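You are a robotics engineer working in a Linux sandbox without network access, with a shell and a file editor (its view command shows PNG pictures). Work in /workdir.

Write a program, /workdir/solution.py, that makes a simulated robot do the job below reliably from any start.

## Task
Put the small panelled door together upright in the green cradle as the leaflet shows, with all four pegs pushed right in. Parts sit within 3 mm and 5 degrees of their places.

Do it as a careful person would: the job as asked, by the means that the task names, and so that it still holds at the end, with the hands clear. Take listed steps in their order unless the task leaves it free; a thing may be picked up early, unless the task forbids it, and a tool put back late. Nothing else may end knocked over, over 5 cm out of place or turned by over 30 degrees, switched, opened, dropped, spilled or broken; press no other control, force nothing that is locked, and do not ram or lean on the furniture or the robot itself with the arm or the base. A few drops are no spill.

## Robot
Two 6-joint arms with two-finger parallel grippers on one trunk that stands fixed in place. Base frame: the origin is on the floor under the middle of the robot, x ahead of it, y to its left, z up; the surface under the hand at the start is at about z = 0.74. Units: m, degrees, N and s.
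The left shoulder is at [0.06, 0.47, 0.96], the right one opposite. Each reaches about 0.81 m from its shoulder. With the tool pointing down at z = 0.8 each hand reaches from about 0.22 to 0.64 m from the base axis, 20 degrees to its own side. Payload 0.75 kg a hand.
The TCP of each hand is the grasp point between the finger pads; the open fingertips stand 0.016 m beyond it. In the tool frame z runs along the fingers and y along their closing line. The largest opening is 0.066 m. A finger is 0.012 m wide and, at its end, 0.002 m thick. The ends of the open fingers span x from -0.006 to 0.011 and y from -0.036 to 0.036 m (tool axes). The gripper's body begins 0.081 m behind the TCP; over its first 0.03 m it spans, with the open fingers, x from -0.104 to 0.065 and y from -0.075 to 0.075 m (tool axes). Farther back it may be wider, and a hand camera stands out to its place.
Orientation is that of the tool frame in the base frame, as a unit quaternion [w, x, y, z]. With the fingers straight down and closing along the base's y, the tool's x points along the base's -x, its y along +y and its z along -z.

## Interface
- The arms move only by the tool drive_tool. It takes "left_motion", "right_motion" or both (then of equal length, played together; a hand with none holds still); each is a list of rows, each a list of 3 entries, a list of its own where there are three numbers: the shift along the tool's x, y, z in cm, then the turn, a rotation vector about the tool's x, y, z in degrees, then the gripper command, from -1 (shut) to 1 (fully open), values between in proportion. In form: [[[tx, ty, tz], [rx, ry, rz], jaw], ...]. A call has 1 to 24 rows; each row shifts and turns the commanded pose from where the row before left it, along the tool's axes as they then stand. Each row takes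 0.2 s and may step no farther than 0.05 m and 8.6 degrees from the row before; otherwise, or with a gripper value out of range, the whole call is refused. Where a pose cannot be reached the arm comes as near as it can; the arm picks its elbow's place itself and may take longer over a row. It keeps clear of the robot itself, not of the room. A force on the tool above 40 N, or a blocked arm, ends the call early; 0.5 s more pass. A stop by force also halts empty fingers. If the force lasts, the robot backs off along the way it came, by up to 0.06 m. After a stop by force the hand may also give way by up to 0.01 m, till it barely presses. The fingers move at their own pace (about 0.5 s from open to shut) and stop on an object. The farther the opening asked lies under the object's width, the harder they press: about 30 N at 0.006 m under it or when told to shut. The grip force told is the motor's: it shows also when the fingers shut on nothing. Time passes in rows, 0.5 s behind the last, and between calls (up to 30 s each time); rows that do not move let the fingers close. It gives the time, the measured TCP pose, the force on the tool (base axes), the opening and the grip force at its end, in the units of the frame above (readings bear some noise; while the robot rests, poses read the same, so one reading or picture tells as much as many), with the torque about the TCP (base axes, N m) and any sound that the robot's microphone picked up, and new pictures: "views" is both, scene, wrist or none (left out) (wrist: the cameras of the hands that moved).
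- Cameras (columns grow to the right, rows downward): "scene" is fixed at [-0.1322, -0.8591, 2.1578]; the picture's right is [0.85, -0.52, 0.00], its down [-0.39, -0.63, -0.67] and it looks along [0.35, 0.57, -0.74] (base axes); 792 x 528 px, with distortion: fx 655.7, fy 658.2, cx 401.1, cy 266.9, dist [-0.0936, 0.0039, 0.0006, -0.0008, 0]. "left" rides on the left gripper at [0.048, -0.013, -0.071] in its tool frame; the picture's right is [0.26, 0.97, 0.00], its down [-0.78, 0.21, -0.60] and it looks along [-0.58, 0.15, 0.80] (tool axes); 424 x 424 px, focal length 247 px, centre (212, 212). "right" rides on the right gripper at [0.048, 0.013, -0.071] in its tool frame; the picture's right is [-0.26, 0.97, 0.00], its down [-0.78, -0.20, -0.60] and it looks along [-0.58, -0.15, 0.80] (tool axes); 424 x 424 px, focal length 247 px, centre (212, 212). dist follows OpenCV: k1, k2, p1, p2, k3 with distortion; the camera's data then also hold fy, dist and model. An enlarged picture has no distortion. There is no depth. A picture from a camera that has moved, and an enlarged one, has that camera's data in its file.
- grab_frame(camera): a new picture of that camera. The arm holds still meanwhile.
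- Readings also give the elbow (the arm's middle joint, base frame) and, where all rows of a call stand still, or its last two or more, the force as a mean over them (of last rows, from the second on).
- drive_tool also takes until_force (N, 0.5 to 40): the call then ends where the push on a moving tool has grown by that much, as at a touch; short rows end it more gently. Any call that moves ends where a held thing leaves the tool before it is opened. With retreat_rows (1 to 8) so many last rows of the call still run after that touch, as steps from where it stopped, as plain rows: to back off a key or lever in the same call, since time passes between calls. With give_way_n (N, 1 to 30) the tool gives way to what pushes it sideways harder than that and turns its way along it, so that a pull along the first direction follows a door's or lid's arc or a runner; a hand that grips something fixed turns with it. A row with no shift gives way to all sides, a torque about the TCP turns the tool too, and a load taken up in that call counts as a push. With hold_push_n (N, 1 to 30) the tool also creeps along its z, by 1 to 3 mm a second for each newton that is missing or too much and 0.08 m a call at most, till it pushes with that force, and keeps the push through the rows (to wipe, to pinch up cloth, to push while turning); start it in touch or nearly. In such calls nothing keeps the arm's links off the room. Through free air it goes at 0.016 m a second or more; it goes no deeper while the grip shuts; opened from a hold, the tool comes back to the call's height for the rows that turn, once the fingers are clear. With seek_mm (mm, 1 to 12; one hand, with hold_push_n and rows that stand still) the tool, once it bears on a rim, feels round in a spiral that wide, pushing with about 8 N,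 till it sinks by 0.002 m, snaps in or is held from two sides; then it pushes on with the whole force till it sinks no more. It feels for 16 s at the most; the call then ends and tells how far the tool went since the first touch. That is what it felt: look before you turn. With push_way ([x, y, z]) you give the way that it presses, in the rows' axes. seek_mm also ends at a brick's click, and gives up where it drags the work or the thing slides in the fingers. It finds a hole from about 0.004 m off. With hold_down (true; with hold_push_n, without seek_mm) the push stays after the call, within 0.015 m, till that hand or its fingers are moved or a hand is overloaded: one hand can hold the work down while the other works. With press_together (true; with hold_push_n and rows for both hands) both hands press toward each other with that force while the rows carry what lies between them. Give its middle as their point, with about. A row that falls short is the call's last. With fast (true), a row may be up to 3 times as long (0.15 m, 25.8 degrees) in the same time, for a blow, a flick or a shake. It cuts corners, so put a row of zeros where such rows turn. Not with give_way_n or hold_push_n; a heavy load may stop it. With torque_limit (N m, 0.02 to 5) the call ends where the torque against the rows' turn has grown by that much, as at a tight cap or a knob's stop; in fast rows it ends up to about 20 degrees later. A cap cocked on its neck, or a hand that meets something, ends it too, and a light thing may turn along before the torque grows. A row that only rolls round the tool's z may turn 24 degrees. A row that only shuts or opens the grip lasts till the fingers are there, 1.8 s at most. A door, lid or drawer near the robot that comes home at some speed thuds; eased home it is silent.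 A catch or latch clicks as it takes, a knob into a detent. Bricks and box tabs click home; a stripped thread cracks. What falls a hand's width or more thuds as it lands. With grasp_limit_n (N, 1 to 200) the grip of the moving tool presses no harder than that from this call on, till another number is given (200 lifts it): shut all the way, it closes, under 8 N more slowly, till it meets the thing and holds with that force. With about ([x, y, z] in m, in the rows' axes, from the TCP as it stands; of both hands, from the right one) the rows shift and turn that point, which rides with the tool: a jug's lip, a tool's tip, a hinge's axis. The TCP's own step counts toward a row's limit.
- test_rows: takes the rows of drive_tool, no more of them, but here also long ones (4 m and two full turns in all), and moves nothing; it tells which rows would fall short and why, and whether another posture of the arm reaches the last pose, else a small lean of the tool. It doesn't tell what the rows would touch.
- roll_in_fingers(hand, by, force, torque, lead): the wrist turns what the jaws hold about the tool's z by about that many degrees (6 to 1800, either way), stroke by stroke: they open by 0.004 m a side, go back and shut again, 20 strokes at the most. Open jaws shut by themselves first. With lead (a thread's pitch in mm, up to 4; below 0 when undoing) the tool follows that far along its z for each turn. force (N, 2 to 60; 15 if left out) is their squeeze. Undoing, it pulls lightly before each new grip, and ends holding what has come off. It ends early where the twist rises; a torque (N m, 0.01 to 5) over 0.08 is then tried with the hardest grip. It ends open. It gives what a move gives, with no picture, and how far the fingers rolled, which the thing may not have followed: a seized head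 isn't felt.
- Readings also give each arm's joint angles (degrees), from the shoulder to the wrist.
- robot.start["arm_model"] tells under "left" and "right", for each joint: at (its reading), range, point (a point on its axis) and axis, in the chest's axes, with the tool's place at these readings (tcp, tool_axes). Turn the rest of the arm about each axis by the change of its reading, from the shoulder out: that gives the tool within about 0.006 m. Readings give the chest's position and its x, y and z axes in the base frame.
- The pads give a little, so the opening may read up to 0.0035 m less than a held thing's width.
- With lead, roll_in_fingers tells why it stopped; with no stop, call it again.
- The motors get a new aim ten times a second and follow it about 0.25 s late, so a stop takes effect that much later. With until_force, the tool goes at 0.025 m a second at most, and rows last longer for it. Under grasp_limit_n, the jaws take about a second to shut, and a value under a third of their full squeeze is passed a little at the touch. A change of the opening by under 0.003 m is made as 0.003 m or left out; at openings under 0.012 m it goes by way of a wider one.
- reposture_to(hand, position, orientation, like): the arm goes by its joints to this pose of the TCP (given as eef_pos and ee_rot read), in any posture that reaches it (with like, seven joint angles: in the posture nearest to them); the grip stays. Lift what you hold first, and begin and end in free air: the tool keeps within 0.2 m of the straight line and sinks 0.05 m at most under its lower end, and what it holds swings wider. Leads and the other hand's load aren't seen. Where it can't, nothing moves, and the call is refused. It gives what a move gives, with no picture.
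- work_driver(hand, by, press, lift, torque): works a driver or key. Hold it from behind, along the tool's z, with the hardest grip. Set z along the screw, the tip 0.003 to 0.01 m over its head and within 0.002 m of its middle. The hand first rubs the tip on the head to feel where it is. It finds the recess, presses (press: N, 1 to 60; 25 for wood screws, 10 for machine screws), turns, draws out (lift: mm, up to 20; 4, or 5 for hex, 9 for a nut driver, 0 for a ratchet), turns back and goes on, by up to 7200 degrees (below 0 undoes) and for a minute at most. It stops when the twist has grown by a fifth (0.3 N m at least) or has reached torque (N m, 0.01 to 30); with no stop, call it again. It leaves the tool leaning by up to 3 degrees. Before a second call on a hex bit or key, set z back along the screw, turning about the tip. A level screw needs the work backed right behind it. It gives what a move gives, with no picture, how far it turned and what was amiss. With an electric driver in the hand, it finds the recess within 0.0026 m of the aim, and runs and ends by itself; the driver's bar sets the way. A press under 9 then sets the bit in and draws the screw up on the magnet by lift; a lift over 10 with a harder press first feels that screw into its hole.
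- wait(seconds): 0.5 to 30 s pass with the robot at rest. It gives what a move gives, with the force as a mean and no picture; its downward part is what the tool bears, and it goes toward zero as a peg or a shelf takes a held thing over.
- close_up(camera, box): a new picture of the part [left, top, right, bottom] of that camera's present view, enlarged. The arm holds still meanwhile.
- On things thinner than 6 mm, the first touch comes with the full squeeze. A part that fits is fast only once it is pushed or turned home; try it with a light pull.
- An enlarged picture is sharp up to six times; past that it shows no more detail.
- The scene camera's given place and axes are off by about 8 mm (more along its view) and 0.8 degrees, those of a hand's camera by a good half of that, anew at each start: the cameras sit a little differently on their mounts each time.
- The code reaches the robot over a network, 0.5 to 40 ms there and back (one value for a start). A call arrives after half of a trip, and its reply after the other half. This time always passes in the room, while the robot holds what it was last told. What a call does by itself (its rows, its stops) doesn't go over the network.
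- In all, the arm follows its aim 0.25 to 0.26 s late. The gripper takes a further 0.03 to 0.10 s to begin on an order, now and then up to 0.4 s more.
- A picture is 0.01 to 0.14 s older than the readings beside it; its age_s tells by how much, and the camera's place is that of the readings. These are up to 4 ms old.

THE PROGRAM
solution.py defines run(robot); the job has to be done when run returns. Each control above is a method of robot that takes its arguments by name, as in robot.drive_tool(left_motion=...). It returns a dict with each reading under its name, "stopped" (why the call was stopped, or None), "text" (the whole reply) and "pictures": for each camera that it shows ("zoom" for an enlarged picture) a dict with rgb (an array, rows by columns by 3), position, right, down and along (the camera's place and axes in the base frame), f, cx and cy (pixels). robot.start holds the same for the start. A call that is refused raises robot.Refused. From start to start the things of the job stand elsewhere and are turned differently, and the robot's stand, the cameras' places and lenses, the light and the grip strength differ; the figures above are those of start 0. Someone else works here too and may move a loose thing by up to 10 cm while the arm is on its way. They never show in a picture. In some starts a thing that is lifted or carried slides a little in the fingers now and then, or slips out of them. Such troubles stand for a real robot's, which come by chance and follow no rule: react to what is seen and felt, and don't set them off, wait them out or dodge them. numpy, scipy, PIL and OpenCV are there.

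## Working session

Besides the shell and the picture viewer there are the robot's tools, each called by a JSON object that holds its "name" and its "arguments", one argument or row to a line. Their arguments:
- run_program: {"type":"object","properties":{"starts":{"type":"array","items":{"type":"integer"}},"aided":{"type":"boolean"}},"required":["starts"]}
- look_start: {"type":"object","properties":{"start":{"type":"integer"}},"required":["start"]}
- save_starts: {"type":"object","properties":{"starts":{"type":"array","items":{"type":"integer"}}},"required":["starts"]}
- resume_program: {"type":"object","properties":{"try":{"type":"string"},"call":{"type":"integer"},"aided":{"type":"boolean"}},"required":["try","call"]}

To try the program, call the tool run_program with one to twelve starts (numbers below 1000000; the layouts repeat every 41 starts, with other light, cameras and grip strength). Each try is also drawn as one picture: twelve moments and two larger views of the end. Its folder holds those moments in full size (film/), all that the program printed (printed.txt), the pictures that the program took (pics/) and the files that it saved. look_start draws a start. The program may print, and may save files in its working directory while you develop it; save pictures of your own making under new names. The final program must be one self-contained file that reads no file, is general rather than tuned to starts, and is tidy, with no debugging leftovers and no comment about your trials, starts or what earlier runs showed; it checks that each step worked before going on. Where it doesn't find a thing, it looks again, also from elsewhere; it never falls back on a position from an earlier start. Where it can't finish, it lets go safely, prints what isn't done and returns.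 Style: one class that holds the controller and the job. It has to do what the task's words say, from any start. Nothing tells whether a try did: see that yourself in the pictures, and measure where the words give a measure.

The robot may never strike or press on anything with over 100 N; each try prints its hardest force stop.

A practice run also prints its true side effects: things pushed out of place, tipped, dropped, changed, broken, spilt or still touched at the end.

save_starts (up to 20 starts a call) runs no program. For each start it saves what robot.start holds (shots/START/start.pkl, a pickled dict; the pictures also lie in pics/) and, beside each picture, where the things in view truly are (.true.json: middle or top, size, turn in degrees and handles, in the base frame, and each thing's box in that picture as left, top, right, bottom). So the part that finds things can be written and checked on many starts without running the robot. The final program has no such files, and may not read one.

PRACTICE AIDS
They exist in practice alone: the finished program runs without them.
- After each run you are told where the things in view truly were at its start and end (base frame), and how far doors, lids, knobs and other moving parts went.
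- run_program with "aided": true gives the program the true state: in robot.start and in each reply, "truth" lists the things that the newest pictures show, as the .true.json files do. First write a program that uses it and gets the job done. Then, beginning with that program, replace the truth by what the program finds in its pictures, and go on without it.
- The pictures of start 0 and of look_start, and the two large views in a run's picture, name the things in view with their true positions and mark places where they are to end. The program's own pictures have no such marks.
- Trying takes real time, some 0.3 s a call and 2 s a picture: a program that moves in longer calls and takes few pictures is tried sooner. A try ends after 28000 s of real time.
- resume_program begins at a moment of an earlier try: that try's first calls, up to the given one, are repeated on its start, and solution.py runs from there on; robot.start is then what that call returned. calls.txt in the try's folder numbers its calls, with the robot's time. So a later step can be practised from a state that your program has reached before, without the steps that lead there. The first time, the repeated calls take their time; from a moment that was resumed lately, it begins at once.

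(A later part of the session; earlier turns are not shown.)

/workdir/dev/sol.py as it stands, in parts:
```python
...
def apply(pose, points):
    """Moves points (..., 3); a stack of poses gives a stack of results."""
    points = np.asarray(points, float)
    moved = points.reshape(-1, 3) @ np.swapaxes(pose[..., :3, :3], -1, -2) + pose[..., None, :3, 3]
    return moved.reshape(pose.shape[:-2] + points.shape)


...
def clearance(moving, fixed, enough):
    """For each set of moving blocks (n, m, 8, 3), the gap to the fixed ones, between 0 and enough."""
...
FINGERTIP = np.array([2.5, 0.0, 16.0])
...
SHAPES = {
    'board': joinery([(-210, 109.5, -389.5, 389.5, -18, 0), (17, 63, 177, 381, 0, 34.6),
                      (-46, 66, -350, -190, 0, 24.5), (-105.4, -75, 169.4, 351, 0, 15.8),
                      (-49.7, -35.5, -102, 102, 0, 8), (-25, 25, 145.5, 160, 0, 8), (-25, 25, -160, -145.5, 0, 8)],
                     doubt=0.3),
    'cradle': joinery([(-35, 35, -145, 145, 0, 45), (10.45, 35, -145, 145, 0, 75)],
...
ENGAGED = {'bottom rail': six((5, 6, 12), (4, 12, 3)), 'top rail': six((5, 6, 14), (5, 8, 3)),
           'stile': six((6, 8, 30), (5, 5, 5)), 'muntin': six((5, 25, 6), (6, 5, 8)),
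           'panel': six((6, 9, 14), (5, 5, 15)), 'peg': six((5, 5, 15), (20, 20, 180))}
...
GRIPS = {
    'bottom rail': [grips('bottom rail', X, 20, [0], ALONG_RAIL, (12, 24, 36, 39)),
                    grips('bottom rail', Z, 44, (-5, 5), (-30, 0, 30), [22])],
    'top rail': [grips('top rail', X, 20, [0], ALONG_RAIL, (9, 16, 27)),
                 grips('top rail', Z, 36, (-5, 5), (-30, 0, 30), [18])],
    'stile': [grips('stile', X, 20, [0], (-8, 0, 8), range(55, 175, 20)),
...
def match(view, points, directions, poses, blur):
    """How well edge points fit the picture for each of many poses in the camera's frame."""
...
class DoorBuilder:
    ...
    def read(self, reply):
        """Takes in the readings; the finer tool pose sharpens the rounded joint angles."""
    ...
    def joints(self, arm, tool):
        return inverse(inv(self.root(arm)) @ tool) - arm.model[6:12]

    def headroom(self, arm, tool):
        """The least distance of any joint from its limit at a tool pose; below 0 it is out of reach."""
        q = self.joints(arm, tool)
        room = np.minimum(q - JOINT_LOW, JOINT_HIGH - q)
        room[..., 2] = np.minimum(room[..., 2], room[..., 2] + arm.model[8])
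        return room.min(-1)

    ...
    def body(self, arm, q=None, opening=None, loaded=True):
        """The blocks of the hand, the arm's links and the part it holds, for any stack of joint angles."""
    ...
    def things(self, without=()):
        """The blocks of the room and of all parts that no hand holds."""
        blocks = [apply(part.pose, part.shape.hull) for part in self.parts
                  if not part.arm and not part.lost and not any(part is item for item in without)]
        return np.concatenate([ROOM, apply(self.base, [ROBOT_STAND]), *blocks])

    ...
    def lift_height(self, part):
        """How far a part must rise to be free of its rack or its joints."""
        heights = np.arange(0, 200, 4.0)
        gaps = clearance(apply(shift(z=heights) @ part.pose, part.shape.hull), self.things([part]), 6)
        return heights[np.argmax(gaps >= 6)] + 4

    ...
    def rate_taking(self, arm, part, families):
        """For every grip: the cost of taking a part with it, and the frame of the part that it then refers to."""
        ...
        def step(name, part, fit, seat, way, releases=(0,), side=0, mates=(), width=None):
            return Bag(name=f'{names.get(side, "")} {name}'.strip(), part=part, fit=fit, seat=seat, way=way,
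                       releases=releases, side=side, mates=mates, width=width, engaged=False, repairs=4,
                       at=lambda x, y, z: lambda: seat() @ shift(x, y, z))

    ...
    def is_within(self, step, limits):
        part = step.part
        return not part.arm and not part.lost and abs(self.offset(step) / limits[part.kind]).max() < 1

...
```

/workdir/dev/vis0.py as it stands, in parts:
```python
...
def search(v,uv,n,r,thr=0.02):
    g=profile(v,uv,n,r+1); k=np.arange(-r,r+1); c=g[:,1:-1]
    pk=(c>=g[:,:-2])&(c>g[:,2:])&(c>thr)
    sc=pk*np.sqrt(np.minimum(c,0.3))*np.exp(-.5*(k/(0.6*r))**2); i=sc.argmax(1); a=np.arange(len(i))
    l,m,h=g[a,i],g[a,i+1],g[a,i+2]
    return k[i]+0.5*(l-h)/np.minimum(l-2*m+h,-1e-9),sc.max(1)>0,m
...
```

```bash
cd /workdir/dev; cat > scan.py <<'EOF'
import sys,re,glob
import numpy as np
for f in sys.argv[1:]:
    L=[l.rstrip() for l in open(f+'/printed.txt')]
    print('==',f); step=[]; n=0
    for i,l in enumerate(L):
        if any(k in l for k in ('!!','  .. ','FAILED','slow route','blind','False','Error','Traceback','FIND','FOUND','SETBACK','SLIDE','TURNED','Not in','Nothing','The door')): print('   ',l[:200])
        m=re.match(r'\s+focus (\S+) \[(.*?)\]',l)
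        if m:
            v=np.array(m.group(2).split(),float)
            if (abs(v[:3]).max()>3 or abs(v[3:]).max()>3.5): print('   ',L[i-1][:50],'|',l.strip()[:60])
        m=re.search(r'look \w+ True q=(\S+) n=\d+ dt=\S+ cam \[(.*?)\]',l)
        if m and n>0:
            v=np.array(m.group(2).split(),float)
            if float(m.group(1))<0.7 or abs(v[:3]).max()>2.5: print('    cam?',l[:150])
        m=re.search(r'\]     (hover|press|sweep|slid|bear|aimed|lowered)',l)
        if m: step.append(m.group(1)[:2].replace('ho','h').replace('pr','p').replace('sw','s').replace('sl','S').replace('ai','a').replace('lo','l'))
        m=re.search(r't=(\d+).*STEP (\d+) (\w+)',l)
        if 'CHECKPOINT survey' in l: n=1
        if m: print(f'  step {m.group(2)} t={m.group(1)} {m.group(3)}',''.join(step), re.findall(r'est-true (\[.*?\])',l)); step=[]
EOF
python3 scan.py ../runs/026_start*
```

```text
== ../runs/026_start14
  step 0 t=205 True aa ['[ 0.39 -0.28  0.02]']
  step 1 t=337 True hpppl ['[-0.12  0.12 -0.06]']
  step 2 t=421 True hpppl ['[ 0.52  0.19 -0.1 ]']
  step 3 t=515 True hppl ['[-0.45 -0.92 -0.02]']
  step 4 t=593 True hppl ['[-0.59 -0.76 -0.07]']
    [256 t=608 r=628] SLIDE muntin 26.0
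    [256 t=608 r=629] look left True q=0.94 n=2 dt=1.0 | focus 0.97 [-0.13  0.08 26.    0.   -0.   -0.02] sd [0.49 0.
    [274 t=659 r=674] look right True q=0.77 n=3 dt=4. | focus 0.66 [  3.71   0.76 -12.29   0.1    1.55   0.27] sd [0
    [277 t=673 r=687] SETBACK muntin 0 the muntin slid in the fingers | offset [-27.19   0.34  24.42  -0.25  -0.13   0.02]
    [282 t=682 r=699] SLIDE muntin -24.25
    [282 t=682 r=699] look right True q=0.94 n=2 dt=2. | focus 0.98 [ -6.19  -0.35 -36.81  -0.02  14.     0.59] sd [0
    [287 t=700 r=718] SETBACK muntin 1 the muntin slid in the fingers | offset [-27.7    0.48  22.94   0.03   0.    -0.03]
    [291 t=705 r=727] look right True q=0.88 n=1 dt=1. | focus 0.88 [-4.36  0.16 -0.43  0.46  9.95  0.17] sd [0.31 0.
    [291 t=705 r=727] SETBACK muntin 2 the muntin slid in the fingers | offset [-32.04  -2.09  25.64  -0.04   9.85   0.05]
  step 5 t=746 True hpl ['[ 0.37  0.34 -0.5 ]']
  step 6 t=873 True hpS ['[-0.44 -0.06 -0.55]']
    [428 t=1037 r=1096] SLIDE panel 8.5
    [428 t=1037 r=1097] look right True q=0.91 n=2 dt= | focus 0.95 [ 0.12 -0.18  8.07  0.04  0.18  0.49] sd [0.44 0.
    [428 t=1037 r=1097] SETBACK left dark panel 0 the panel did not settle in its place | offset [ 0.33 -0.43  8.07  0.04  0.18  0.39]
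    [434 t=1048 r=1107] SLIDE panel -8.5
    [434 t=1048 r=1108] look left True q=0.89 n=2 dt=3 | focus 1.0 [-0.18 -0.45 -8.55  0.19  0.14  0.07] sd [0.54 0.8
  step 7 t=1048 True hpS ['[-0.41 -0.35 -1.04]']
    [501 t=1210 r=1326] SLIDE panel 8.5
    [501 t=1210 r=1327] look left True q=0.93 n=2 dt=3 | focus 0.94 [0.3  0.71 8.2  0.08 0.   0.38] sd [0.53 0.75 0.4
    [501 t=1210 r=1327] SETBACK right light panel 0 the panel did not settle in its place | offset [0.32 0.49 8.2  0.08 0.   0.39]
    [524 t=1267 r=1394] SLIDE panel 2.0
    [536 t=1298 r=1438] look right True q=0.93 n=2 dt= | focus 0.97 [-0.08 -0.24 -3.27 -0.23  0.07 -0.51] sd [1.89 2.
    [546 t=1316 r=1472] SLIDE panel 2.0
    [548 t=1328 r=1483] SETBACK right light panel 1 the panel sticks in its joint | offset [-0.41 -1.02  8.52 -0.24  0.3  -0.29]
    [552 t=1330 r=1493] look right True q=0.85 n=3 dt= | focus 0.58 [ 4.12  2.61 -8.18 -0.18  0.16 -2.84] sd [0.65 1.
    [572 t=1391 r=1594] SLIDE panel 7.75
    [572 t=1391 r=1595] look left True q=0.94 n=2 dt=2 | focus 1.0 [-0.84 -0.39  7.03 -0.36  0.73  0.06] sd [0.53 0.7
    [582 t=1421 r=1644] SLIDE panel 28.75
    [582 t=1421 r=1645] look right True q=0.88 n=3 dt= | focus 0.7 [ 0.97 -0.42 28.08 -0.42 -0.69 -0.27] sd [0.23 0.9
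    [596 t=1475 r=1749] look right True q=0.87 n=3 dt= | focus 0.86 [  0.54   3.8  -11.39  -3.16   2.17   1.46] sd [0
    [598 t=1475 r=1766] look left True q=0.93 n=3 dt=6 | focus 0.99 [-0.22 -5.88 -9.67  3.47 -0.18  0.18] sd [1.93 2.
    [614 t=1543 r=1862] SETBACK right light panel 2 the panel does not go into its joint | offset [-28.73  -5.68 159.47   2.4   -2.11  -0.81]
    [614 t=1543 r=1869] SETBACK right light panel 3 there is no room to put the panel down | offset [-28.73  -5.68 159.47   2.4   -2.11  -0.81]
    [614 t=1543 r=1876] SETBACK right light panel 4 there is no room to put the panel down | offset [-28.73  -5.68 159.47   2.4   -2.11  -0.81]
    [614 t=1543 r=1876] STEP 8 False offset [-28.73  -5.68 159.47   2.4   -2.11  -0.81] panel true [-28. -32. 293.] yaw -91.0 tilt 95 est-true [ 0.79 -1.78 10.92] rot [ 2.4  -2.11 -0.76]
  step 8 t=1543 False hphpaaahpssshplhpssshpssshpsss ['[ 0.79 -1.78 10.92]']
== ../runs/026_start3
    [52 t=150 r=142] SLIDE bottom rail -28.75
    [52 t=150 r=142] look left True q=0.87 n=2 dt=1.7  | focus 0.82 [ -0.13 -27.76   0.07   0.24   0.3   -0.1 ] sd [0
    [66 t=183 r=174] SLIDE bottom rail 10.5
    [66 t=183 r=175] look right True q=0.87 n=4 dt=5.4 | focus 0.78 [ 0.82 24.34 -1.41 -2.42 -0.83  0.12] sd [0.13 0.
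    [67 t=194 r=186] SETBACK bottom rail 0 the bottom rail slid in the fingers | offset [-27.37   1.24  39.29  -0.03   0.09   0.11]
    [74 t=208 r=209] look right True q=0.88 n=1 dt=2.8 | focus 0.82 [ 0.29  3.08  1.15  1.83  0.52 -0.16] sd [0.32 0.
    [88 t=229 r=242] look right True q=0.77 n=3 dt=4.3 | focus 0.61 [ 0.4   0.56  6.31 -0.51 13.38 -1.06] sd [0.21 0.
    [88 t=229 r=242] SETBACK bottom rail 1 the bottom rail did not settle in its place | offset [ 0.59  0.55  6.31 -0.5  13.38 -0.99]
    [94 t=242 r=258] SETBACK bottom rail 2 no hand can get a grip on the bottom rail | offset [-1.89  0.48  7.65 -0.02 13.06 -0.03]
    [99 t=254 r=271] SETBACK bottom rail 3 no hand can get a grip on the bottom rail | offset [-1.82  0.3   7.59 -0.02 13.11 -0.03]
    [103 t=260 r=281] SETBACK bottom rail 4 no hand can get a grip on the bottom rail | offset [-1.82  0.3   7.59 -0.01 13.11 -0.02]
    [103 t=260 r=281] STEP 0 False offset [-1.82  0.3   7.59 -0.01 13.11 -0.02] bottom rail true [-2.  0. 66.] yaw -90.0 tilt 77 est-true [ 0.19  0.16 -0.41] rot [-0.01 13.11 -0.03]
  step 0 t=260 False a ['[ 0.19  0.16 -0.41]']
== ../runs/026_start6
  step 0 t=208 True aa ['[ 0.37 -0.37  0.02]']
  step 1 t=339 True hpppl ['[ 0.47 -0.5  -0.02]']
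  step 2 t=418 True hpppl ['[ 0.73  0.17 -0.1 ]']
    [223 t=528 r=565] look right True q=0.83 n=1 dt=1. | focus 0.85 [-1.95  0.13  0.61  0.16  2.55  9.01] sd [0.46 0.
  step 3 t=528 True hppplll ['[-0.2  -0.84 -0.49]']
    [258 t=601 r=637] look right True q=0.89 n=1 dt=1. | focus 0.84 [-0.4   0.09 -0.1   0.   -5.28 -1.23] sd [0.49 0.
  step 4 t=601 True hppl ['[-0.5  -0.66 -0.28]']
  step 5 t=696 True hpl ['[ 1.32  0.89 -0.5 ]']
  step 1 t=703 True  ['[1.66 0.81 0.11]']
  step 6 t=828 True hpS ['[ 0.38 -0.46 -0.58]']
  step 7 t=992 True hpS ['[ 0.34  0.49 -0.55]']
    [418 t=1002 r=1077] look right True q=0.85 n=1 dt= | focus 0.8 [ 1.15  0.4  -0.12  0.58 -3.27 -3.59] sd [0.31 0.3
  step 3 t=1002 True  ['[ 0.16  0.73 -0.98]']
    [439 t=1070 r=1141] look right True q=0.92 n=1 dt= | focus 0.99 [-0.4  -0.25 -5.83 -0.13  0.35  1.33] sd [0.3  0.
    [442 t=1078 r=1149] SETBACK right light panel 0 the panel slid in the fingers | offset [-24.33  -2.2  157.78  -0.1   -0.14   0.59]
  step 8 t=1167 True hphpaa ['[-0.39 -0.26 -0.55]']
    [518 t=1236 r=1347] SLIDE muntin 3.75
    [518 t=1236 r=1347] look right True q=0.88 n=2 dt= | focus 0.82 [ 0.26  0.28  3.67 -0.23  0.43  0.83] sd [0.36 0.
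  step 5 t=1252 True l ['[-0.49 -0.5  -0.41]']
  step 9 t=1429 True hphphppaaa ['[ 0.62  0.78 -0.55]']
    cam? [616 t=1450 r=1663] look left True q=0.90 n=2 dt=2.9 cam [ 4.56  1.72  1.21  0.25 -1.22 -0.02] weak {}
    [630 t=1487 r=1706] look left True q=0.88 n=1 dt=3 | focus 1.0 [-0.68  0.   -0.37  0.13  3.99  0.7 ] sd [0.3  5.0
    [633 t=1487 r=1725] look right True q=0.80 n=3 dt= | focus 0.78 [ 0.13 -0.7   1.08 -0.18 -3.92  0.81] sd [0.22 0.
    [694 t=1634 r=2021] SETBACK top rail 0 the top rail sticks in its joint | offset [-28.92   2.2   56.09   3.87   0.4   -0.1 ]
    [746 t=1749 r=2238] SETBACK top rail 1 the top rail sticks in its joint | offset [-26.86   1.62  52.43   3.82   0.22   0.22]
  step 10 t=1868 True hpphphphphplhphpphpslhphphppl ['[ 0.26  0.07 -0.04]']
  step 4 t=1944 True l ['[-0.22 -0.27 -0.48]']
    [846 t=1954 r=2558] SLIDE panel 8.5
    [846 t=1954 r=2559] look left True q=0.91 n=3 dt=5 | focus 0.86 [ 0.16 -0.86  8.85 -0.41  0.47 -0.3 ] sd [0.4  0.
    [846 t=1954 r=2561] SETBACK left dark panel 0 no hand can get a grip on the panel | offset [-0.63 -2.7  10.53  2.15  0.75  1.93]
    [850 t=1964 r=2578] SETBACK left dark panel 1 no hand can get a grip on the panel | offset [-0.49 -2.74 10.67  2.11  0.89  1.82]
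    [850 t=1964 r=2578] STEP 7 False offset [-0.49 -2.74 10.67  2.11  0.89  1.82] panel true [  0.  74. 145.] yaw -90.0 tilt 90 est-true [-0.57 -2.79 10.12] rot [2.11 0.89 2.1 ]
  step 7 t=1964 False  ['[-0.57 -2.79 10.12]']
```

```bash
cd /workdir/runs; df -h . | tail -1; du -sh . 026_start6; ls 026_start6/pics | head -20; ls 026_start6/pics | wc -l; cat 026_start6/pics/$(ls 026_start6/pics | grep json | sed -n 8p); grep -n "close_up\|grab_frame" 026_start6/calls.txt | head -12
```

```text
/dev/vda        252G  3.2G   78G   4% /
1.7G	.
000_left.json
000_left.png
000_right.json
000_right.png
000_scene.json
000_scene.png
007_scene.json
007_scene.png
010_left.json
010_left.png
013_left.json
013_left.png
016_left.json
016_left.png
020_left.json
020_left.png
023_left.json
023_left.png
027_left.json
027_left.png
620
{"position": [0.4261, 0.107, 0.9903], "right": [-0.8898, 0.4007, -0.2185], "down": [0.3004, 0.8746, 0.3808], "along": [0.3436, 0.2732, -0.8985], "f": 246.9, "cx": 212.0, "cy": 212.0, "age_s": 0.021}5:5 12.0 s grab_frame
7:7 18.6 s grab_frame
9:9 24.0 s grab_frame
11:11 29.9 s grab_frame
14:14 37.3 s grab_frame
16:16 42.1 s grab_frame
19:19 53.0 s grab_frame
22:22 60.7 s grab_frame
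26:26 72.2 s grab_frame
28:28 77.8 s grab_frame
30:30 84.4 s grab_frame
32:32 90.6 s grab_frame
```

```bash
cd /workdir/runs; python3 ../dev/stack.py 026_start3/L0052.jpg 026_start14/L0256.jpg; cat ../dev/stack.py
```

```text
import sys
from PIL import Image
ims=[Image.open(f) for f in sys.argv[1:]]
W=max(i.width for i in ims); im=Image.new('RGB',(W,sum(i.height for i in ims))); y=0
for i in ims: im.paste(i,(0,y)); y+=i.height
k=min(1,1500/max(im.size)); im.resize((int(im.width*k),int(im.height*k)),Image.LANCZOS).save('/workdir/m.png')
```

View /workdir/m.png

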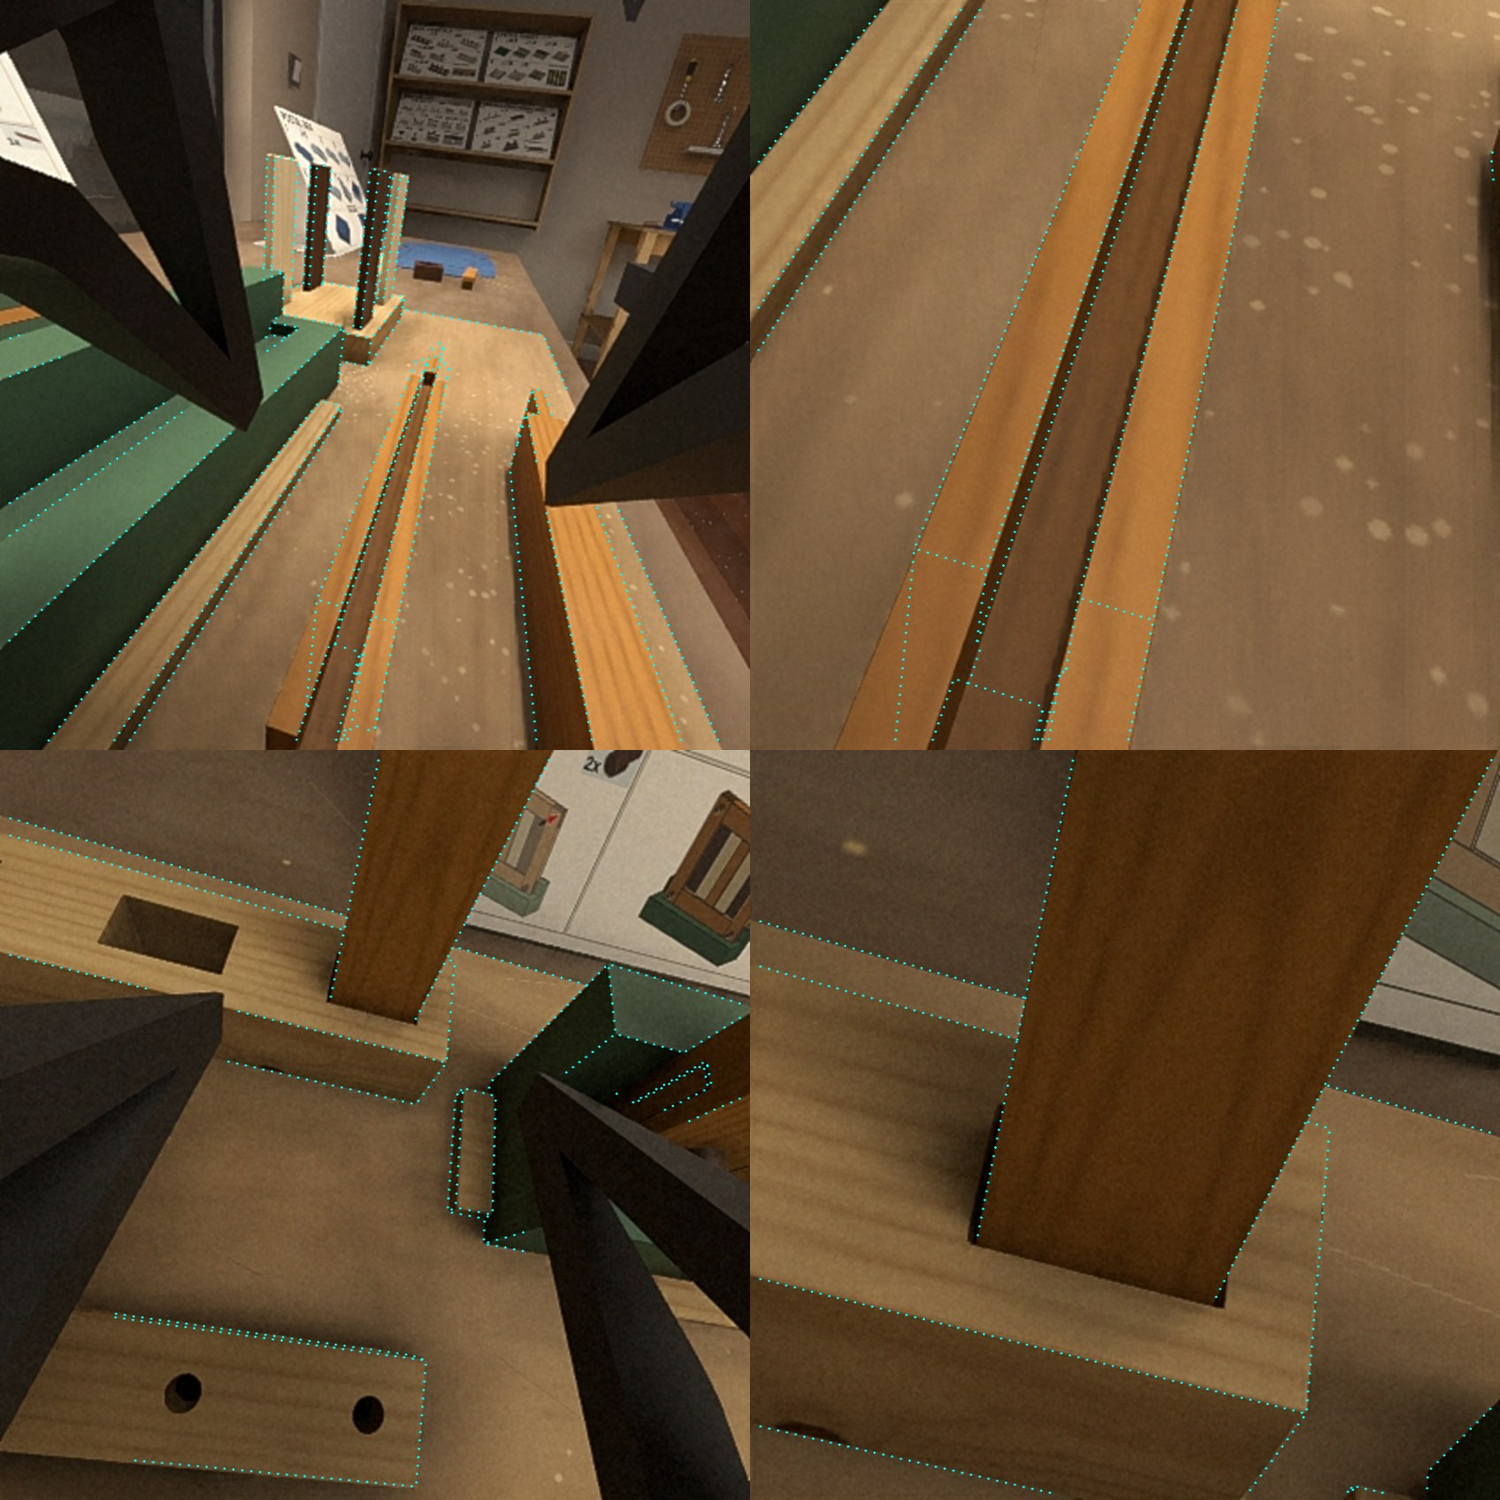

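```bash
cd /workdir/runs; awk '/^\[630 /,/^\[700 /' 026_start6/printed.txt | cut -c1-170 | grep -v "look left True\|look right True" | sed 's/sd \[.*//' | head -80
```

```text
        focus 1.0 [-0.68  0.   -0.37  0.13  3.99  0.7 ] 
        focus 0.78 [ 0.13 -0.7   1.08 -0.18 -3.92  0.81] 
        focus 0.98 [ 1.23  1.25 -0.16 -0.06 -0.42 -0.96] 
        focus 0.94 [-0.03 -1.33 -0.27  0.27  0.   -0.17] 
[642 t=1527 r=1782]     hover [ 0.94  0.17  1.17 -0.2   0.24 -0.08] F [ 6.  -4.2  0.3] w 19.3
[643 t=1530 r=1786]     press [ 1.37  0.1  -1.36 -0.24  0.01 -0.1 ] F [ 7.8 -4.2  0.9] w 19.3
[644 t=1531 r=1790]     press [-1.44  1.03 -0.52 -0.02  0.15 -0.56] F [-10.2   6.   -4.4] w 19.3
        focus 0.96 [-0.13 -0.02  0.03 -0.01 -0.02 -0.02] 
        focus 0.94 [-0.08  0.05 -0.1   0.06 -0.   -0.07] 
[654 t=1547 r=1819]     hover [-1.13  0.76  0.68  0.22  0.19 -0.1 ] F [ 5.1 -3.   1.6] w 19.3
[655 t=1549 r=1822]     press [ 1.11 -0.31 -2.24  0.06 -0.09  0.06] F [ 4.1 -3.7  1.5] w 19.3
[660 t=1559 r=1840]     shifted [ 0.87  0.49 -0.51  0.05 -0.12  0.38] F [ 5.4 -2.6  0.6] w 19.3
        focus 0.99 [-0.12 -0.02  0.03 -0.01 -0.02 -0.02] 
        focus 0.93 [-0.09 -0.12 -0.04  0.13  0.01 -0.16] 
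[665 t=1559 r=1854]     hover [-0.18 -0.79  2.6   0.17 -0.13  0.09] F [ 5.4 -2.6  0.6] w 19.3
[666 t=1569 r=1866]     press [ 0.26  0.21  0.18  0.12 -0.06 -0.06] F [ 6.5 -4.2  0.8] w 19.3
        focus 0.97 [ 0.04 -0.01  0.    0.   -0.02  0.  ] 
        focus 0.94 [ 0.01  0.02  0.04  0.02 -0.01 -0.03] 
[673 t=1579 r=1890]     hover [-0.03 -0.5   2.93 -0.13 -0.11  0.09] F [ 8.4 -5.7  2. ] w 19.3
[674 t=1581 r=1894]     press [ 0.25 -0.52 -3.85 -0.01 -0.05 -0.14] F [11.8 -7.4  1.6] w 19.3
[676 t=1588 r=1906]     level [-0.93 -0.17 -0.96 -0.03  0.22 -0.16] F [ 7.4 -4.8  1.1] w 19.3
        focus 0.99 [ 0.02  0.01 -0.06  0.   -0.05  0.01] 
        focus 0.95 [ 0.03 -0.1  -0.17  0.07  0.01 -0.08] 
[681 t=1588 r=1924]     hover [-0.25 -0.24  2.81  0.05  0.19  0.21] F [ 7.4 -4.8  1.1] w 19.3
[682 t=1601 r=1945]     press [ 0.54 -1.04 -2.22 -0.3  -0.15  0.3 ] F [ 3.8 -2.6  1.3] w 19.3
[685 t=1607 r=1955]     lowered [ 0.43 -0.79  2.93 -0.45 -0.31  0.22] F [ 1.8 -0.8  0.6] w 19.3
        focus 0.7 [-0.17 -0.06  0.06 -0.   -0.   -0.02] 
        focus 0.94 [ 0.08 -0.01  1.36 -1.39  0.14 -0.25] 
[694 t=1634 r=2021] SETBACK top rail 0 the top rail sticks in its joint | offset [-28.92   2.2   56.09   3.87   0.4   -0.1 ]
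top rail: the top rail sticks in its joint
[694 t=1634 r=2021] plan top rail  cost 4.6 lift 0 dt=0.5 [('left', 20.0, array([ 0., 46.,  9.]), array([-0. , -0.6, -0.8]))] None
        focus 0.99 [-0.23 -0.02 -0.11  0.17 -0.26 -0.08] 
        focus 0.87 [-0.01  0.13 -0.08 -0.05  0.04 -0.03] 
        focus 0.95 [ 0.25 -0.01 -0.07  0.02 -0.06  0.07] 
        focus 0.96 [-0.04  0.07  0.12 -0.04  0.08  0.07] 
[710 t=1666 r=2082]     hover [ 0.02  0.31  1.29  0.05 -0.17  0.04] F [ 8.2 -4.5  1.7] w 19.3
[711 t=1668 r=2086]     press [ 0.18  0.52 -6.82  0.33  0.32  0.17] F [-2.2  1.2 -2.9] w 19.3
[713 t=1672 r=2091]     shifted [-0.04  0.12 -0.2  -0.07  0.04 -0.07] F [ 6.8 -4.1  0.9] w 19.3
        focus 0.97 [-0.01  0.01 -0.02 -0.   -0.03  0.01] 
        focus 0.96 [-0.06 -0.06 -0.25  0.04  0.03 -0.02] 
[718 t=1672 r=2103]     hover [-0.1  -0.05  2.5  -0.03  0.05 -0.02] F [ 6.8 -4.1  0.9] w 19.3
[719 t=1680 r=2110]     press [ 0.44 -0.06 -1.06  0.01 -0.08 -0.09] F [12.9 -6.9  2. ] w 19.3
[720 t=1682 r=2113]     press [ 0.51  0.07 -3.56  0.12 -0.03 -0.05] F [10.9 -7.5  1.8] w 19.3
[724 t=1692 r=2131]     level [ 0.38 -0.06  0.82  0.   -0.19  0.09] F [ 4.  -3.8  0. ] w 19.3
        focus 0.94 [-0.1   0.    0.07 -0.01 -0.03 -0.01] 
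        focus 0.95 [-0.13 -0.05 -0.12  0.06  0.02 -0.02] 
[731 t=1704 r=2159]     hover [ 0.49 -0.29  3.11  0.1  -0.31  0.11] F [ 6.9 -3.8  1.1] w 19.3
[732 t=1707 r=2162]     press [-1.06 -0.98 -0.17 -0.12  0.08 -0.03] F [-1.6  0.  -0.2] w 19.3
[733 t=1711 r=2170]     sweep [-1.05 -0.41 -3.09  0.09 -0.1  -0.11] F [ 1.  -0.4 -0.5] w 19.3
[735 t=1715 r=2180]     lowered [-0.6  -1.15  2.47 -0.35 -0.14 -0.1 ] F [-2.1  1.9 -1.3] w 19.3
        focus 0.79 [-0.04  0.01  0.08 -0.   -0.01 -0.01] 
        focus 0.92 [ 1.14  0.61  0.54 -0.98 -2.47 -0.  ] 
[746 t=1749 r=2238] SETBACK top rail 1 the top rail sticks in its joint | offset [-26.86   1.62  52.43   3.82   0.22   0.22]
top rail: the top rail sticks in its joint
[746 t=1749 r=2240] plan top rail  cost 12.7 lift 0 dt=1.5 [('left', 20.0, array([-1., 46.,  7.]), array([-0.04, -0.59, -0.81])), ('right', 36.0, array([ -5., -30.,  18.]
        focus 0.91 [-1.26  0.16 -1.73  2.16  1.21 -1.19] 
[758 t=1784 r=2277] take right top rail support 0.9119258322759717 opening 35.3 [-0.39  0.    0.08  0.    0.12 -0.  ]
        focus 0.93 [-0.18  0.02  0.21  0.29 -0.01  0.31] 
        focus 0.74 [-0.44 -2.5  -0.3  -0.05  0.88  0.11] 
        focus 0.94 [ 0.09  0.07 -0.02 -0.    0.01  0.03] 
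        focus 0.95 [-0.05  0.77  0.16  0.09  0.24 -0.27] 
[778 t=1825 r=2336]     hover [ 0.12 -0.76  2.82  0.2  -0.05 -0.24] F [ 0.  -0.7 -1.3] w 35.3
[779 t=1827 r=2339]     press [-0.07 -0.39 -4.91 -0.43  0.11  0.15] F [-0.1  1.  -0.1] w 35.3
[781 t=1831 r=2346]     shifted [ 0.36 -0.3   0.03 -0.04  0.06  0.  ] F [ 0.3  1.1 -1.9] w 35.3
        focus 0.94 [ 0.05  0.   -0.03 -0.    0.01  0.  ] 
        focus 0.92 [-0.14  0.04 -0.05 -0.01  0.13  0.05] 
[786 t=1831 r=2355]     hover [ 0.08  0.1   2.84 -0.05  0.2   0.21] F [ 0.3  1.1 -1.9] w 35.3
[787 t=1838 r=2369]     press [ 0.   -0.09 -6.17 -0.34  0.11  0.23] F [-1.1 -0.3  1.9] w 35.3
[788 t=1841 r=2373]     level [-0.21  0.72 -0.06  0.05  0.05  0.1 ] F [ 0.5  0.5 -1.3] w 35.3
        focus 0.95 [ 0.06  0.01 -0.02 -0.    0.01  0.  ] 
        focus 0.9 [-0.01 -0.07  0.06  0.    0.06 -0.03] 
[796 t=1851 r=2406]     hover [-0.42 -0.12 -0.11 -0.31  0.21  0.36] F [-1.  -1.1 -1.2] w 35.3
[797 t=1853 r=2409]     press [ 0.02  0.16 -1.36  0.07  0.22  0.39] F [-2.3 -4.5  1.2] w 35.3
[798 t=1855 r=2412]     press [ 0.03  0.39 -2.94  0.06  0.14  0.13] F [-1.3 -4.3  0.7] w 35.3
[799 t=1857 r=2415]     lowered [-0.44 -0.08  0.25  0.06 -0.04  0.21] F [ 0.4  0.2 -2. ] w 35.3
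        focus 0.96 [-0.    0.07 -0.   -0.01 -0.    0.01] 
        focus 0.9 [-0.1   0.1  -0.08 -0.01  0.01 -0.01] 
        focus 0.89 [ 0.51  0.21 -0.04  0.04  0.19  0.14] 
[809 t=1868 r=2439] STEP 10 True offset [-0.08 -0.08 -0.04  0.04  0.19  0.18] top rail true [  0.  -1. 228.] yaw -90.0 tilt 90 est-true [ 0.26  0.07 -0.04] rot [0.04 0.19
[810 t=1873 r=2443] CHECKPOINT 10
```

```bash
cd /workdir/runs; awk '/^\[700 /,/^\[815 /' 026_start6/printed.txt | cut -c1-170 | grep -v "look left True\|look right True\|focus" | sed 's/sd \[.*//' | head -80; awk '/^\[470 /,/^\[553 /' 026_start14/printed.txt | cut -c1-170 | grep -v "look left True\|look right True" | sed 's/sd \[.*//' | head -80
```

```text
(no output)
```

```bash
cd /workdir/runs; grep -h "STEP\|plan " 026_start6/printed.txt | cut -c1-230; awk '/^\[809 /,/^\[816 /' 026_start6/printed.txt | cut -c1-200
```

```text
[45 t=130 r=124] plan bottom rail  cost 5.3 lift 21 dt=1.2 [('left', 20.0, array([ 0., 15., 24.]), array([ 0.  , -0.5 , -0.87]))] None
[86 t=208 r=219] STEP 0 True offset [ 0.08 -0.03  0.02  0.02  0.03  0.08] bottom rail true [ 0.  0. 58.] yaw -90.0 tilt 90 est-true [ 0.37 -0.37  0.02] rot [0.02 0.03 0.12]
[87 t=211 r=224] plan right stile  cost 9.1 lift 0 dt=3.2 [('left', 35.8, array([ -3.,   0., 155.]), array([ 0.5 ,  0.  , -0.87])), ('right', 35.8, array([ 3.,  0., 55.]), array([-0.79,  0.  , -0.61]))] [-114.37  -39.83  111.61  -
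[141 t=339 r=360] STEP 1 True offset [-0.17  0.35  0.03  0.19 -0.03  0.38] stile true [   0. -107.  141.] yaw 90.0 tilt 90 est-true [ 0.47 -0.5  -0.02] rot [  -0.05   -0.29 -179.59]
[142 t=343 r=363] plan left stile  cost 3.5 lift 0 dt=0.6 [('left', 35.8, array([-3.,  0., 75.]), array([ 0.61,  0.  , -0.79]))] None
[175 t=418 r=444] STEP 2 True offset [ 0.3  -0.21 -0.05  0.1   0.05 -0.22] stile true [  0. 106. 141.] yaw -90.0 tilt 90 est-true [ 0.73  0.17 -0.1 ] rot [ 0.1   0.05 -0.22]
[176 t=422 r=448] plan right lower peg  cost 10.2 lift 0 dt=1.6 [('left', 14.0, array([ 0.,  0., 25.]), array([-0.27, -0.65, -0.71]))] None
[223 t=528 r=565] STEP 3 True offset [ 0.68 -0.66  1.59  9.21  3.3  -0.52] peg true [  -6. -108.   58.] yaw -87.0 tilt 93 est-true [-0.2  -0.84 -0.49] rot [  8.1  -85.8    7.66]
[224 t=530 r=568] plan left lower peg  cost 9.3 lift 0 dt=1.4 [('left', 14.0, array([ 0.,  2., 24.]), array([ 0.  ,  0.61, -0.79]))] None
[258 t=601 r=637] STEP 4 True offset [-0.09 -0.07  0.48 -1.46 -5.35 -0.17] peg true [ -7. 106.  58.] yaw -107.0 tilt 93 est-true [-0.5  -0.66 -0.28] rot [ -1.25 -94.96  -0.56]
[259 t=603 r=639] plan muntin  cost 3.3 lift 0 dt=0.8 [('left', 30.0, array([-3.,  0., 45.]), array([ 0.61,  0.  , -0.79]))] None
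[300 t=696 r=737] STEP 5 True offset [ 0.68 -1.43 -0.   -0.05  0.14 -0.1 ] muntin true [  0.  -3. 145.] yaw -90.0 tilt 90 est-true [ 1.32  0.89 -0.5 ] rot [-0.06  0.14  0.39]
[305 t=703 r=750] STEP 1 True offset [-1.49 -1.18  0.16  0.43 -0.35  0.22] stile true [   1. -108.  141.] yaw 90.0 tilt 90 est-true [1.66 0.81 0.11] rot [  -0.55   -0.68 -179.33]
[305 t=703 r=751] plan right dark panel  cost 5.4 lift 0 dt=1.3 [('right', 44.7, array([  1.,   0., 126.]), array([ 0.97,  0.  , -0.26]))] None
[351 t=828 r=889] STEP 6 True offset [ 0.12 -0.67 -0.03 -0.03  0.24  0.08] panel true [  1. -77. 145.] yaw -89.0 tilt 90 est-true [ 0.38 -0.46 -0.58] rot [-0.03  0.24  0.48]
[352 t=832 r=896] plan left dark panel  cost 12.5 lift 0 dt=4.7 [('right', 6.5, array([  0., -10.,  45.]), array([ 0.  ,  0.97, -0.26])), ('left', 44.7, array([  1.,   0., 126.]), array([ 0.92,  0.  , -0.38]))] [-80.15 -45.28 172.
[413 t=992 r=1067] STEP 7 True offset [ 0.19  0.07 -0.    0.01  0.12  0.25] panel true [  0.  74. 145.] yaw -90.0 tilt 90 est-true [ 0.34  0.49 -0.55] rot [0.01 0.12 0.67]
[418 t=1002 r=1077] STEP 3 True offset [-0.99  0.86  0.33  3.35 -5.35 -0.8 ] peg true [  -6. -108.   58.] yaw -87.0 tilt 93 est-true [ 0.16  0.73 -0.98] rot [  4.6  -94.86   2.97]
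[418 t=1002 r=1083] plan right light panel  cost 7.8 lift 31 dt=5.0 [('right', 44.7, array([  5.,   0., 126.]), array([ 0.92,  0.  , -0.38]))] None
[442 t=1078 r=1155] plan right light panel  cost 7.1 lift 27 dt=4.8 [('right', 44.7, array([  7.,  -1., 131.]), array([ 0.93, -0.01, -0.37]))] None
[490 t=1167 r=1282] STEP 8 True offset [-0.1  -0.99  0.    0.06  0.03  0.48] panel true [  1. -31. 145.] yaw -90.0 tilt 90 est-true [-0.39 -0.26 -0.55] rot [0.06 0.03 0.81]
[496 t=1178 r=1295] plan muntin engaged cost 3.8 lift 0 dt=0.8 [('left', 30.0, array([-8.,  0., 45.]), array([ 0.97, -0.  , -0.26]))] None
[527 t=1252 r=1371] STEP 5 True offset [ 0.12 -0.95  0.09  0.15 -0.01 -0.48] muntin true [  1.  -2. 145.] yaw -90.0 tilt 90 est-true [-0.49 -0.5  -0.41] rot [ 0.15 -0.01  0.  ]
[527 t=1252 r=1376] plan left light panel  cost 8.5 lift 31 dt=4.5 [('right', 44.7, array([  1.,   0., 126.]), array([1., 0., 0.]))] None
[609 t=1429 r=1635] STEP 9 True offset [ 0.05 -0.37  0.   -0.    0.05  0.14] panel true [  0.  26. 145.] yaw -89.0 tilt 90 est-true [ 0.62  0.78 -0.55] rot [-0.    0.05  0.48]
[610 t=1435 r=1642] plan top rail  cost 5.1 lift 0 dt=0.6 [('left', 20.0, array([ 0., 45.,  9.]), array([ 0.  , -0.61, -0.79]))] None
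[694 t=1634 r=2021] plan top rail  cost 4.6 lift 0 dt=0.5 [('left', 20.0, array([ 0., 46.,  9.]), array([-0. , -0.6, -0.8]))] None
[746 t=1749 r=2240] plan top rail  cost 12.7 lift 0 dt=1.5 [('left', 20.0, array([-1., 46.,  7.]), array([-0.04, -0.59, -0.81])), ('right', 36.0, array([ -5., -30.,  18.]), array([ 1., -0.,  0.]))] [-126.07   10.95  207.98   -9.18
[809 t=1868 r=2439] STEP 10 True offset [-0.08 -0.08 -0.04  0.04  0.19  0.18] top rail true [  0.  -1. 228.] yaw -90.0 tilt 90 est-true [ 0.26  0.07 -0.04] rot [0.04 0.19 0.33]
[815 t=1883 r=2456] plan left lower peg engaged cost 8.2 lift 0 dt=0.8 [('left', 14.0, array([-2.,  0., 24.]), array([-0.5 ,  0.  , -0.87]))] None
[840 t=1944 r=2542] STEP 4 True offset [-0.32 -0.43  0.61 -2.63 -2.83 -0.05] peg true [ -7. 105.  58.] yaw -106.0 tilt 93 est-true [-0.22 -0.27 -0.48] rot [ -1.78 -92.72  -2.14]
[850 t=1964 r=2578] STEP 7 False offset [-0.49 -2.74 10.67  2.11  0.89  1.82] panel true [  0.  74. 145.] yaw -90.0 tilt 90 est-true [-0.57 -2.79 10.12] rot [2.11 0.89 2.1 ]
[809 t=1868 r=2439] look left True q=0.87 n=1 dt=3.8 cam [ 0.39 -0.24  0.38 -0.03  0.01 -0.06] weak {} 
        focus 0.89 [ 0.51  0.21 -0.04  0.04  0.19  0.14] sd [0.24 0.33 0.17 0.05 0.11 0.03]
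[809 t=1868 r=2439] STEP 10 True offset [-0.08 -0.08 -0.04  0.04  0.19  0.18] top rail true [  0.  -1. 228.] yaw -90.0 tilt 90 est-true [ 0.26  0.07 -0.04] rot [0.04 0.19 0.33]
[810 t=1873 r=2443] CHECKPOINT 10
[815 t=1883 r=2455] look left True q=0.85 n=2 dt=3.3 cam [-0.2  -0.18 -0.32  0.03  0.03 -0.06] weak {'stile4': 0.48} 
        focus 0.72 [ 0.37  0.2   0.53  0.13 -2.58 -0.66] sd [0.23 0.3  0.16 0.34 0.35 0.02]
[815 t=1883 r=2456] plan left lower peg engaged cost 8.2 lift 0 dt=0.8 [('left', 14.0, array([-2.,  0., 24.]), array([-0.5 ,  0.  , -0.87]))] None
[822 t=1907 r=2477] look left True q=0.83 n=1 dt=1.4 cam [ 0.43  0.51 -0.17  0.04 -0.02 -0.05] weak {} 
        focus 0.77 [ 0.53 -0.66 -0.36  0.01 -0.16 -0.09] sd [0.16 0.16 0.1  0.27 0.31 0.02]
[826 t=1919 r=2486] take left peg support 0.7694145758569966 opening 12.6 [-0.15 -0.    0.44 -0.    0.07 -0.  ]
[832 t=1930 r=2515] look right True q=0.91 n=1 dt=1.3 cam [ 0.27  0.01  0.01 -0.02  0.06 -0.03] weak {} 
        focus 0.86 [ 0.86  0.07  0.73 -0.05  0.64 -0.18] sd [0.4  0.46 0.27 0.68 0.7  0.65]
[834 t=1936 r=2527]     lowered [-0.71 -0.17  0.35 -0.44 -0.41 -0.17] F [-1.7  0.1  0.3] w 12.6
[836 t=1936 r=2530] look right True q=0.90 n=1 dt=1.6 cam [ 0.17 -0.03  0.24  0.01  0.07  0.  ] weak {} 
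        focus None [ 0.02 -0.07 -0.02 -0.    0.06 -0.04] sd [0.4  0.47 0.29 0.68 0.69 0.65]
[840 t=1944 r=2541] look right True q=0.89 n=1 dt=1.8 cam [0.15 0.03 0.12 0.01 0.06 0.02] weak {} 
        focus 0.73 [-0.6  -0.43 -0.33 -0.   -2.88 -2.6 ] sd [0.44 0.62 0.25 0.35 0.41 0.01]
[840 t=1944 r=2542] STEP 4 True offset [-0.32 -0.43  0.61 -2.63 -2.83 -0.05] peg true [ -7. 105.  58.] yaw -106.0 tilt 93 est-true [-0.22 -0.27 -0.48] rot [ -1.78 -92.72  -2.14]
[846 t=1954 r=2558] SLIDE panel 8.5
[846 t=1954 r=2559] look left True q=0.91 n=3 dt=5.0 cam [-0.04  0.06 -0.05 -0.03 -0.03  0.11] weak {} 
        focus 0.86 [ 0.16 -0.86  8.85 -0.41  0.47 -0.3 ] sd [0.4  0.72 0.64 0.43 0.3  0.45]
[846 t=1954 r=2561] SETBACK left dark panel 0 no hand can get a grip on the panel | offset [-0.63 -2.7  10.53  2.15  0.75  1.93]
left dark panel: no hand can get a grip on the panel
[850 t=1964 r=2576] look left True q=0.92 n=1 dt=2.4 cam [-0.19 -0.15 -0.15 -0.07  0.03  0.07] weak {} 
        focus 1.0 [ 0.1  -0.03  0.14 -0.05  0.14 -0.14] sd [0.37 0.68 0.6  0.4  0.27 0.41]
[850 t=1964 r=2578] SETBACK left dark panel 1 no hand can get a grip on the panel | offset [-0.49 -2.74 10.67  2.11  0.89  1.82]
left dark panel: no hand can get a grip on the panel
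[850 t=1964 r=2578] STEP 7 False offset [-0.49 -2.74 10.67  2.11  0.89  1.82] panel true [  0.  74. 145.] yaw -90.0 tilt 90 est-true [-0.57 -2.79 10.12] rot [2.11 0.89 2.1 ]
[851 t=1969 r=2582] CHECKPOINT fail850
```

```bash
cd /workdir/dev; cat > t_ck.py <<'EOF'
import sys
exec(open('/workdir/dev/sol.py').read()); exec(open('/workdir/dev/tail.py').read())
st = pickle.load(open('/workdir/shots/0/start.pkl', 'rb'))
def load(path, cls=DoorBuilder):
    d = cls.__new__(cls); data = pickle.load(open(path, 'rb')); d.__dict__.update(data[1]); d.robot = None
    for p in d.parts: p.shape = SHAPES[p.kind]
    return (d, *data[2:]) if len(data) > 2 else d
EOF
python3 - <<'EOF'
exec(open('/workdir/dev/t_ck.py').read())
d = load('/workdir/runs/026_start3/ck_fail103.pk')
steps = d.steps([d.parts[k] for k in d.order]); step = steps[0]; part = step.part
print(part.pose, part.fitted, d.lift_height(part), d.is_within(step, ENGAGED))
for arm in d.arms:
    c, tw = d.rate_taking(arm, part, GRIPS[part.kind]); print(arm.name, np.isfinite(c).sum(), len(c))
    fam = GRIPS[part.kind][0]; tools = part.pose @ fam.tools
    room = d.headroom(arm, tools); ok = room > 1
    for spare in (5, 3):
        g = clearance(d.body(arm, d.joints(arm, tools[ok]), 20 + 2 * spare, False)[:, :-1], d.things([part]), 8)
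        print(ok.sum(), np.sort(g)[::-1][:5], apply(fam.tools[ok][g.argmax()], FINGERTIP))
EOF
```

```text
[[ 0.97  0.    0.23 -6.8 ]
 [-0.    1.    0.    0.16]
 [-0.23 -0.    0.97 44.17]
 [ 0.    0.    0.    1.  ]] False 32.0 False
left 0 1418
66 [0.6  0.6  0.11 0.11 0.1 ] [ 0. 30. 39.]
66 [1.06 1.05 0.56 0.56 0.55] [ 0. 30. 39.]
right 0 1418
25 [0.13 0.13 0.   0.   0.  ] [  0. -45.  39.]
25 [0.58 0.58 0.13 0.13 0.12] [  0. -45.  39.]
```

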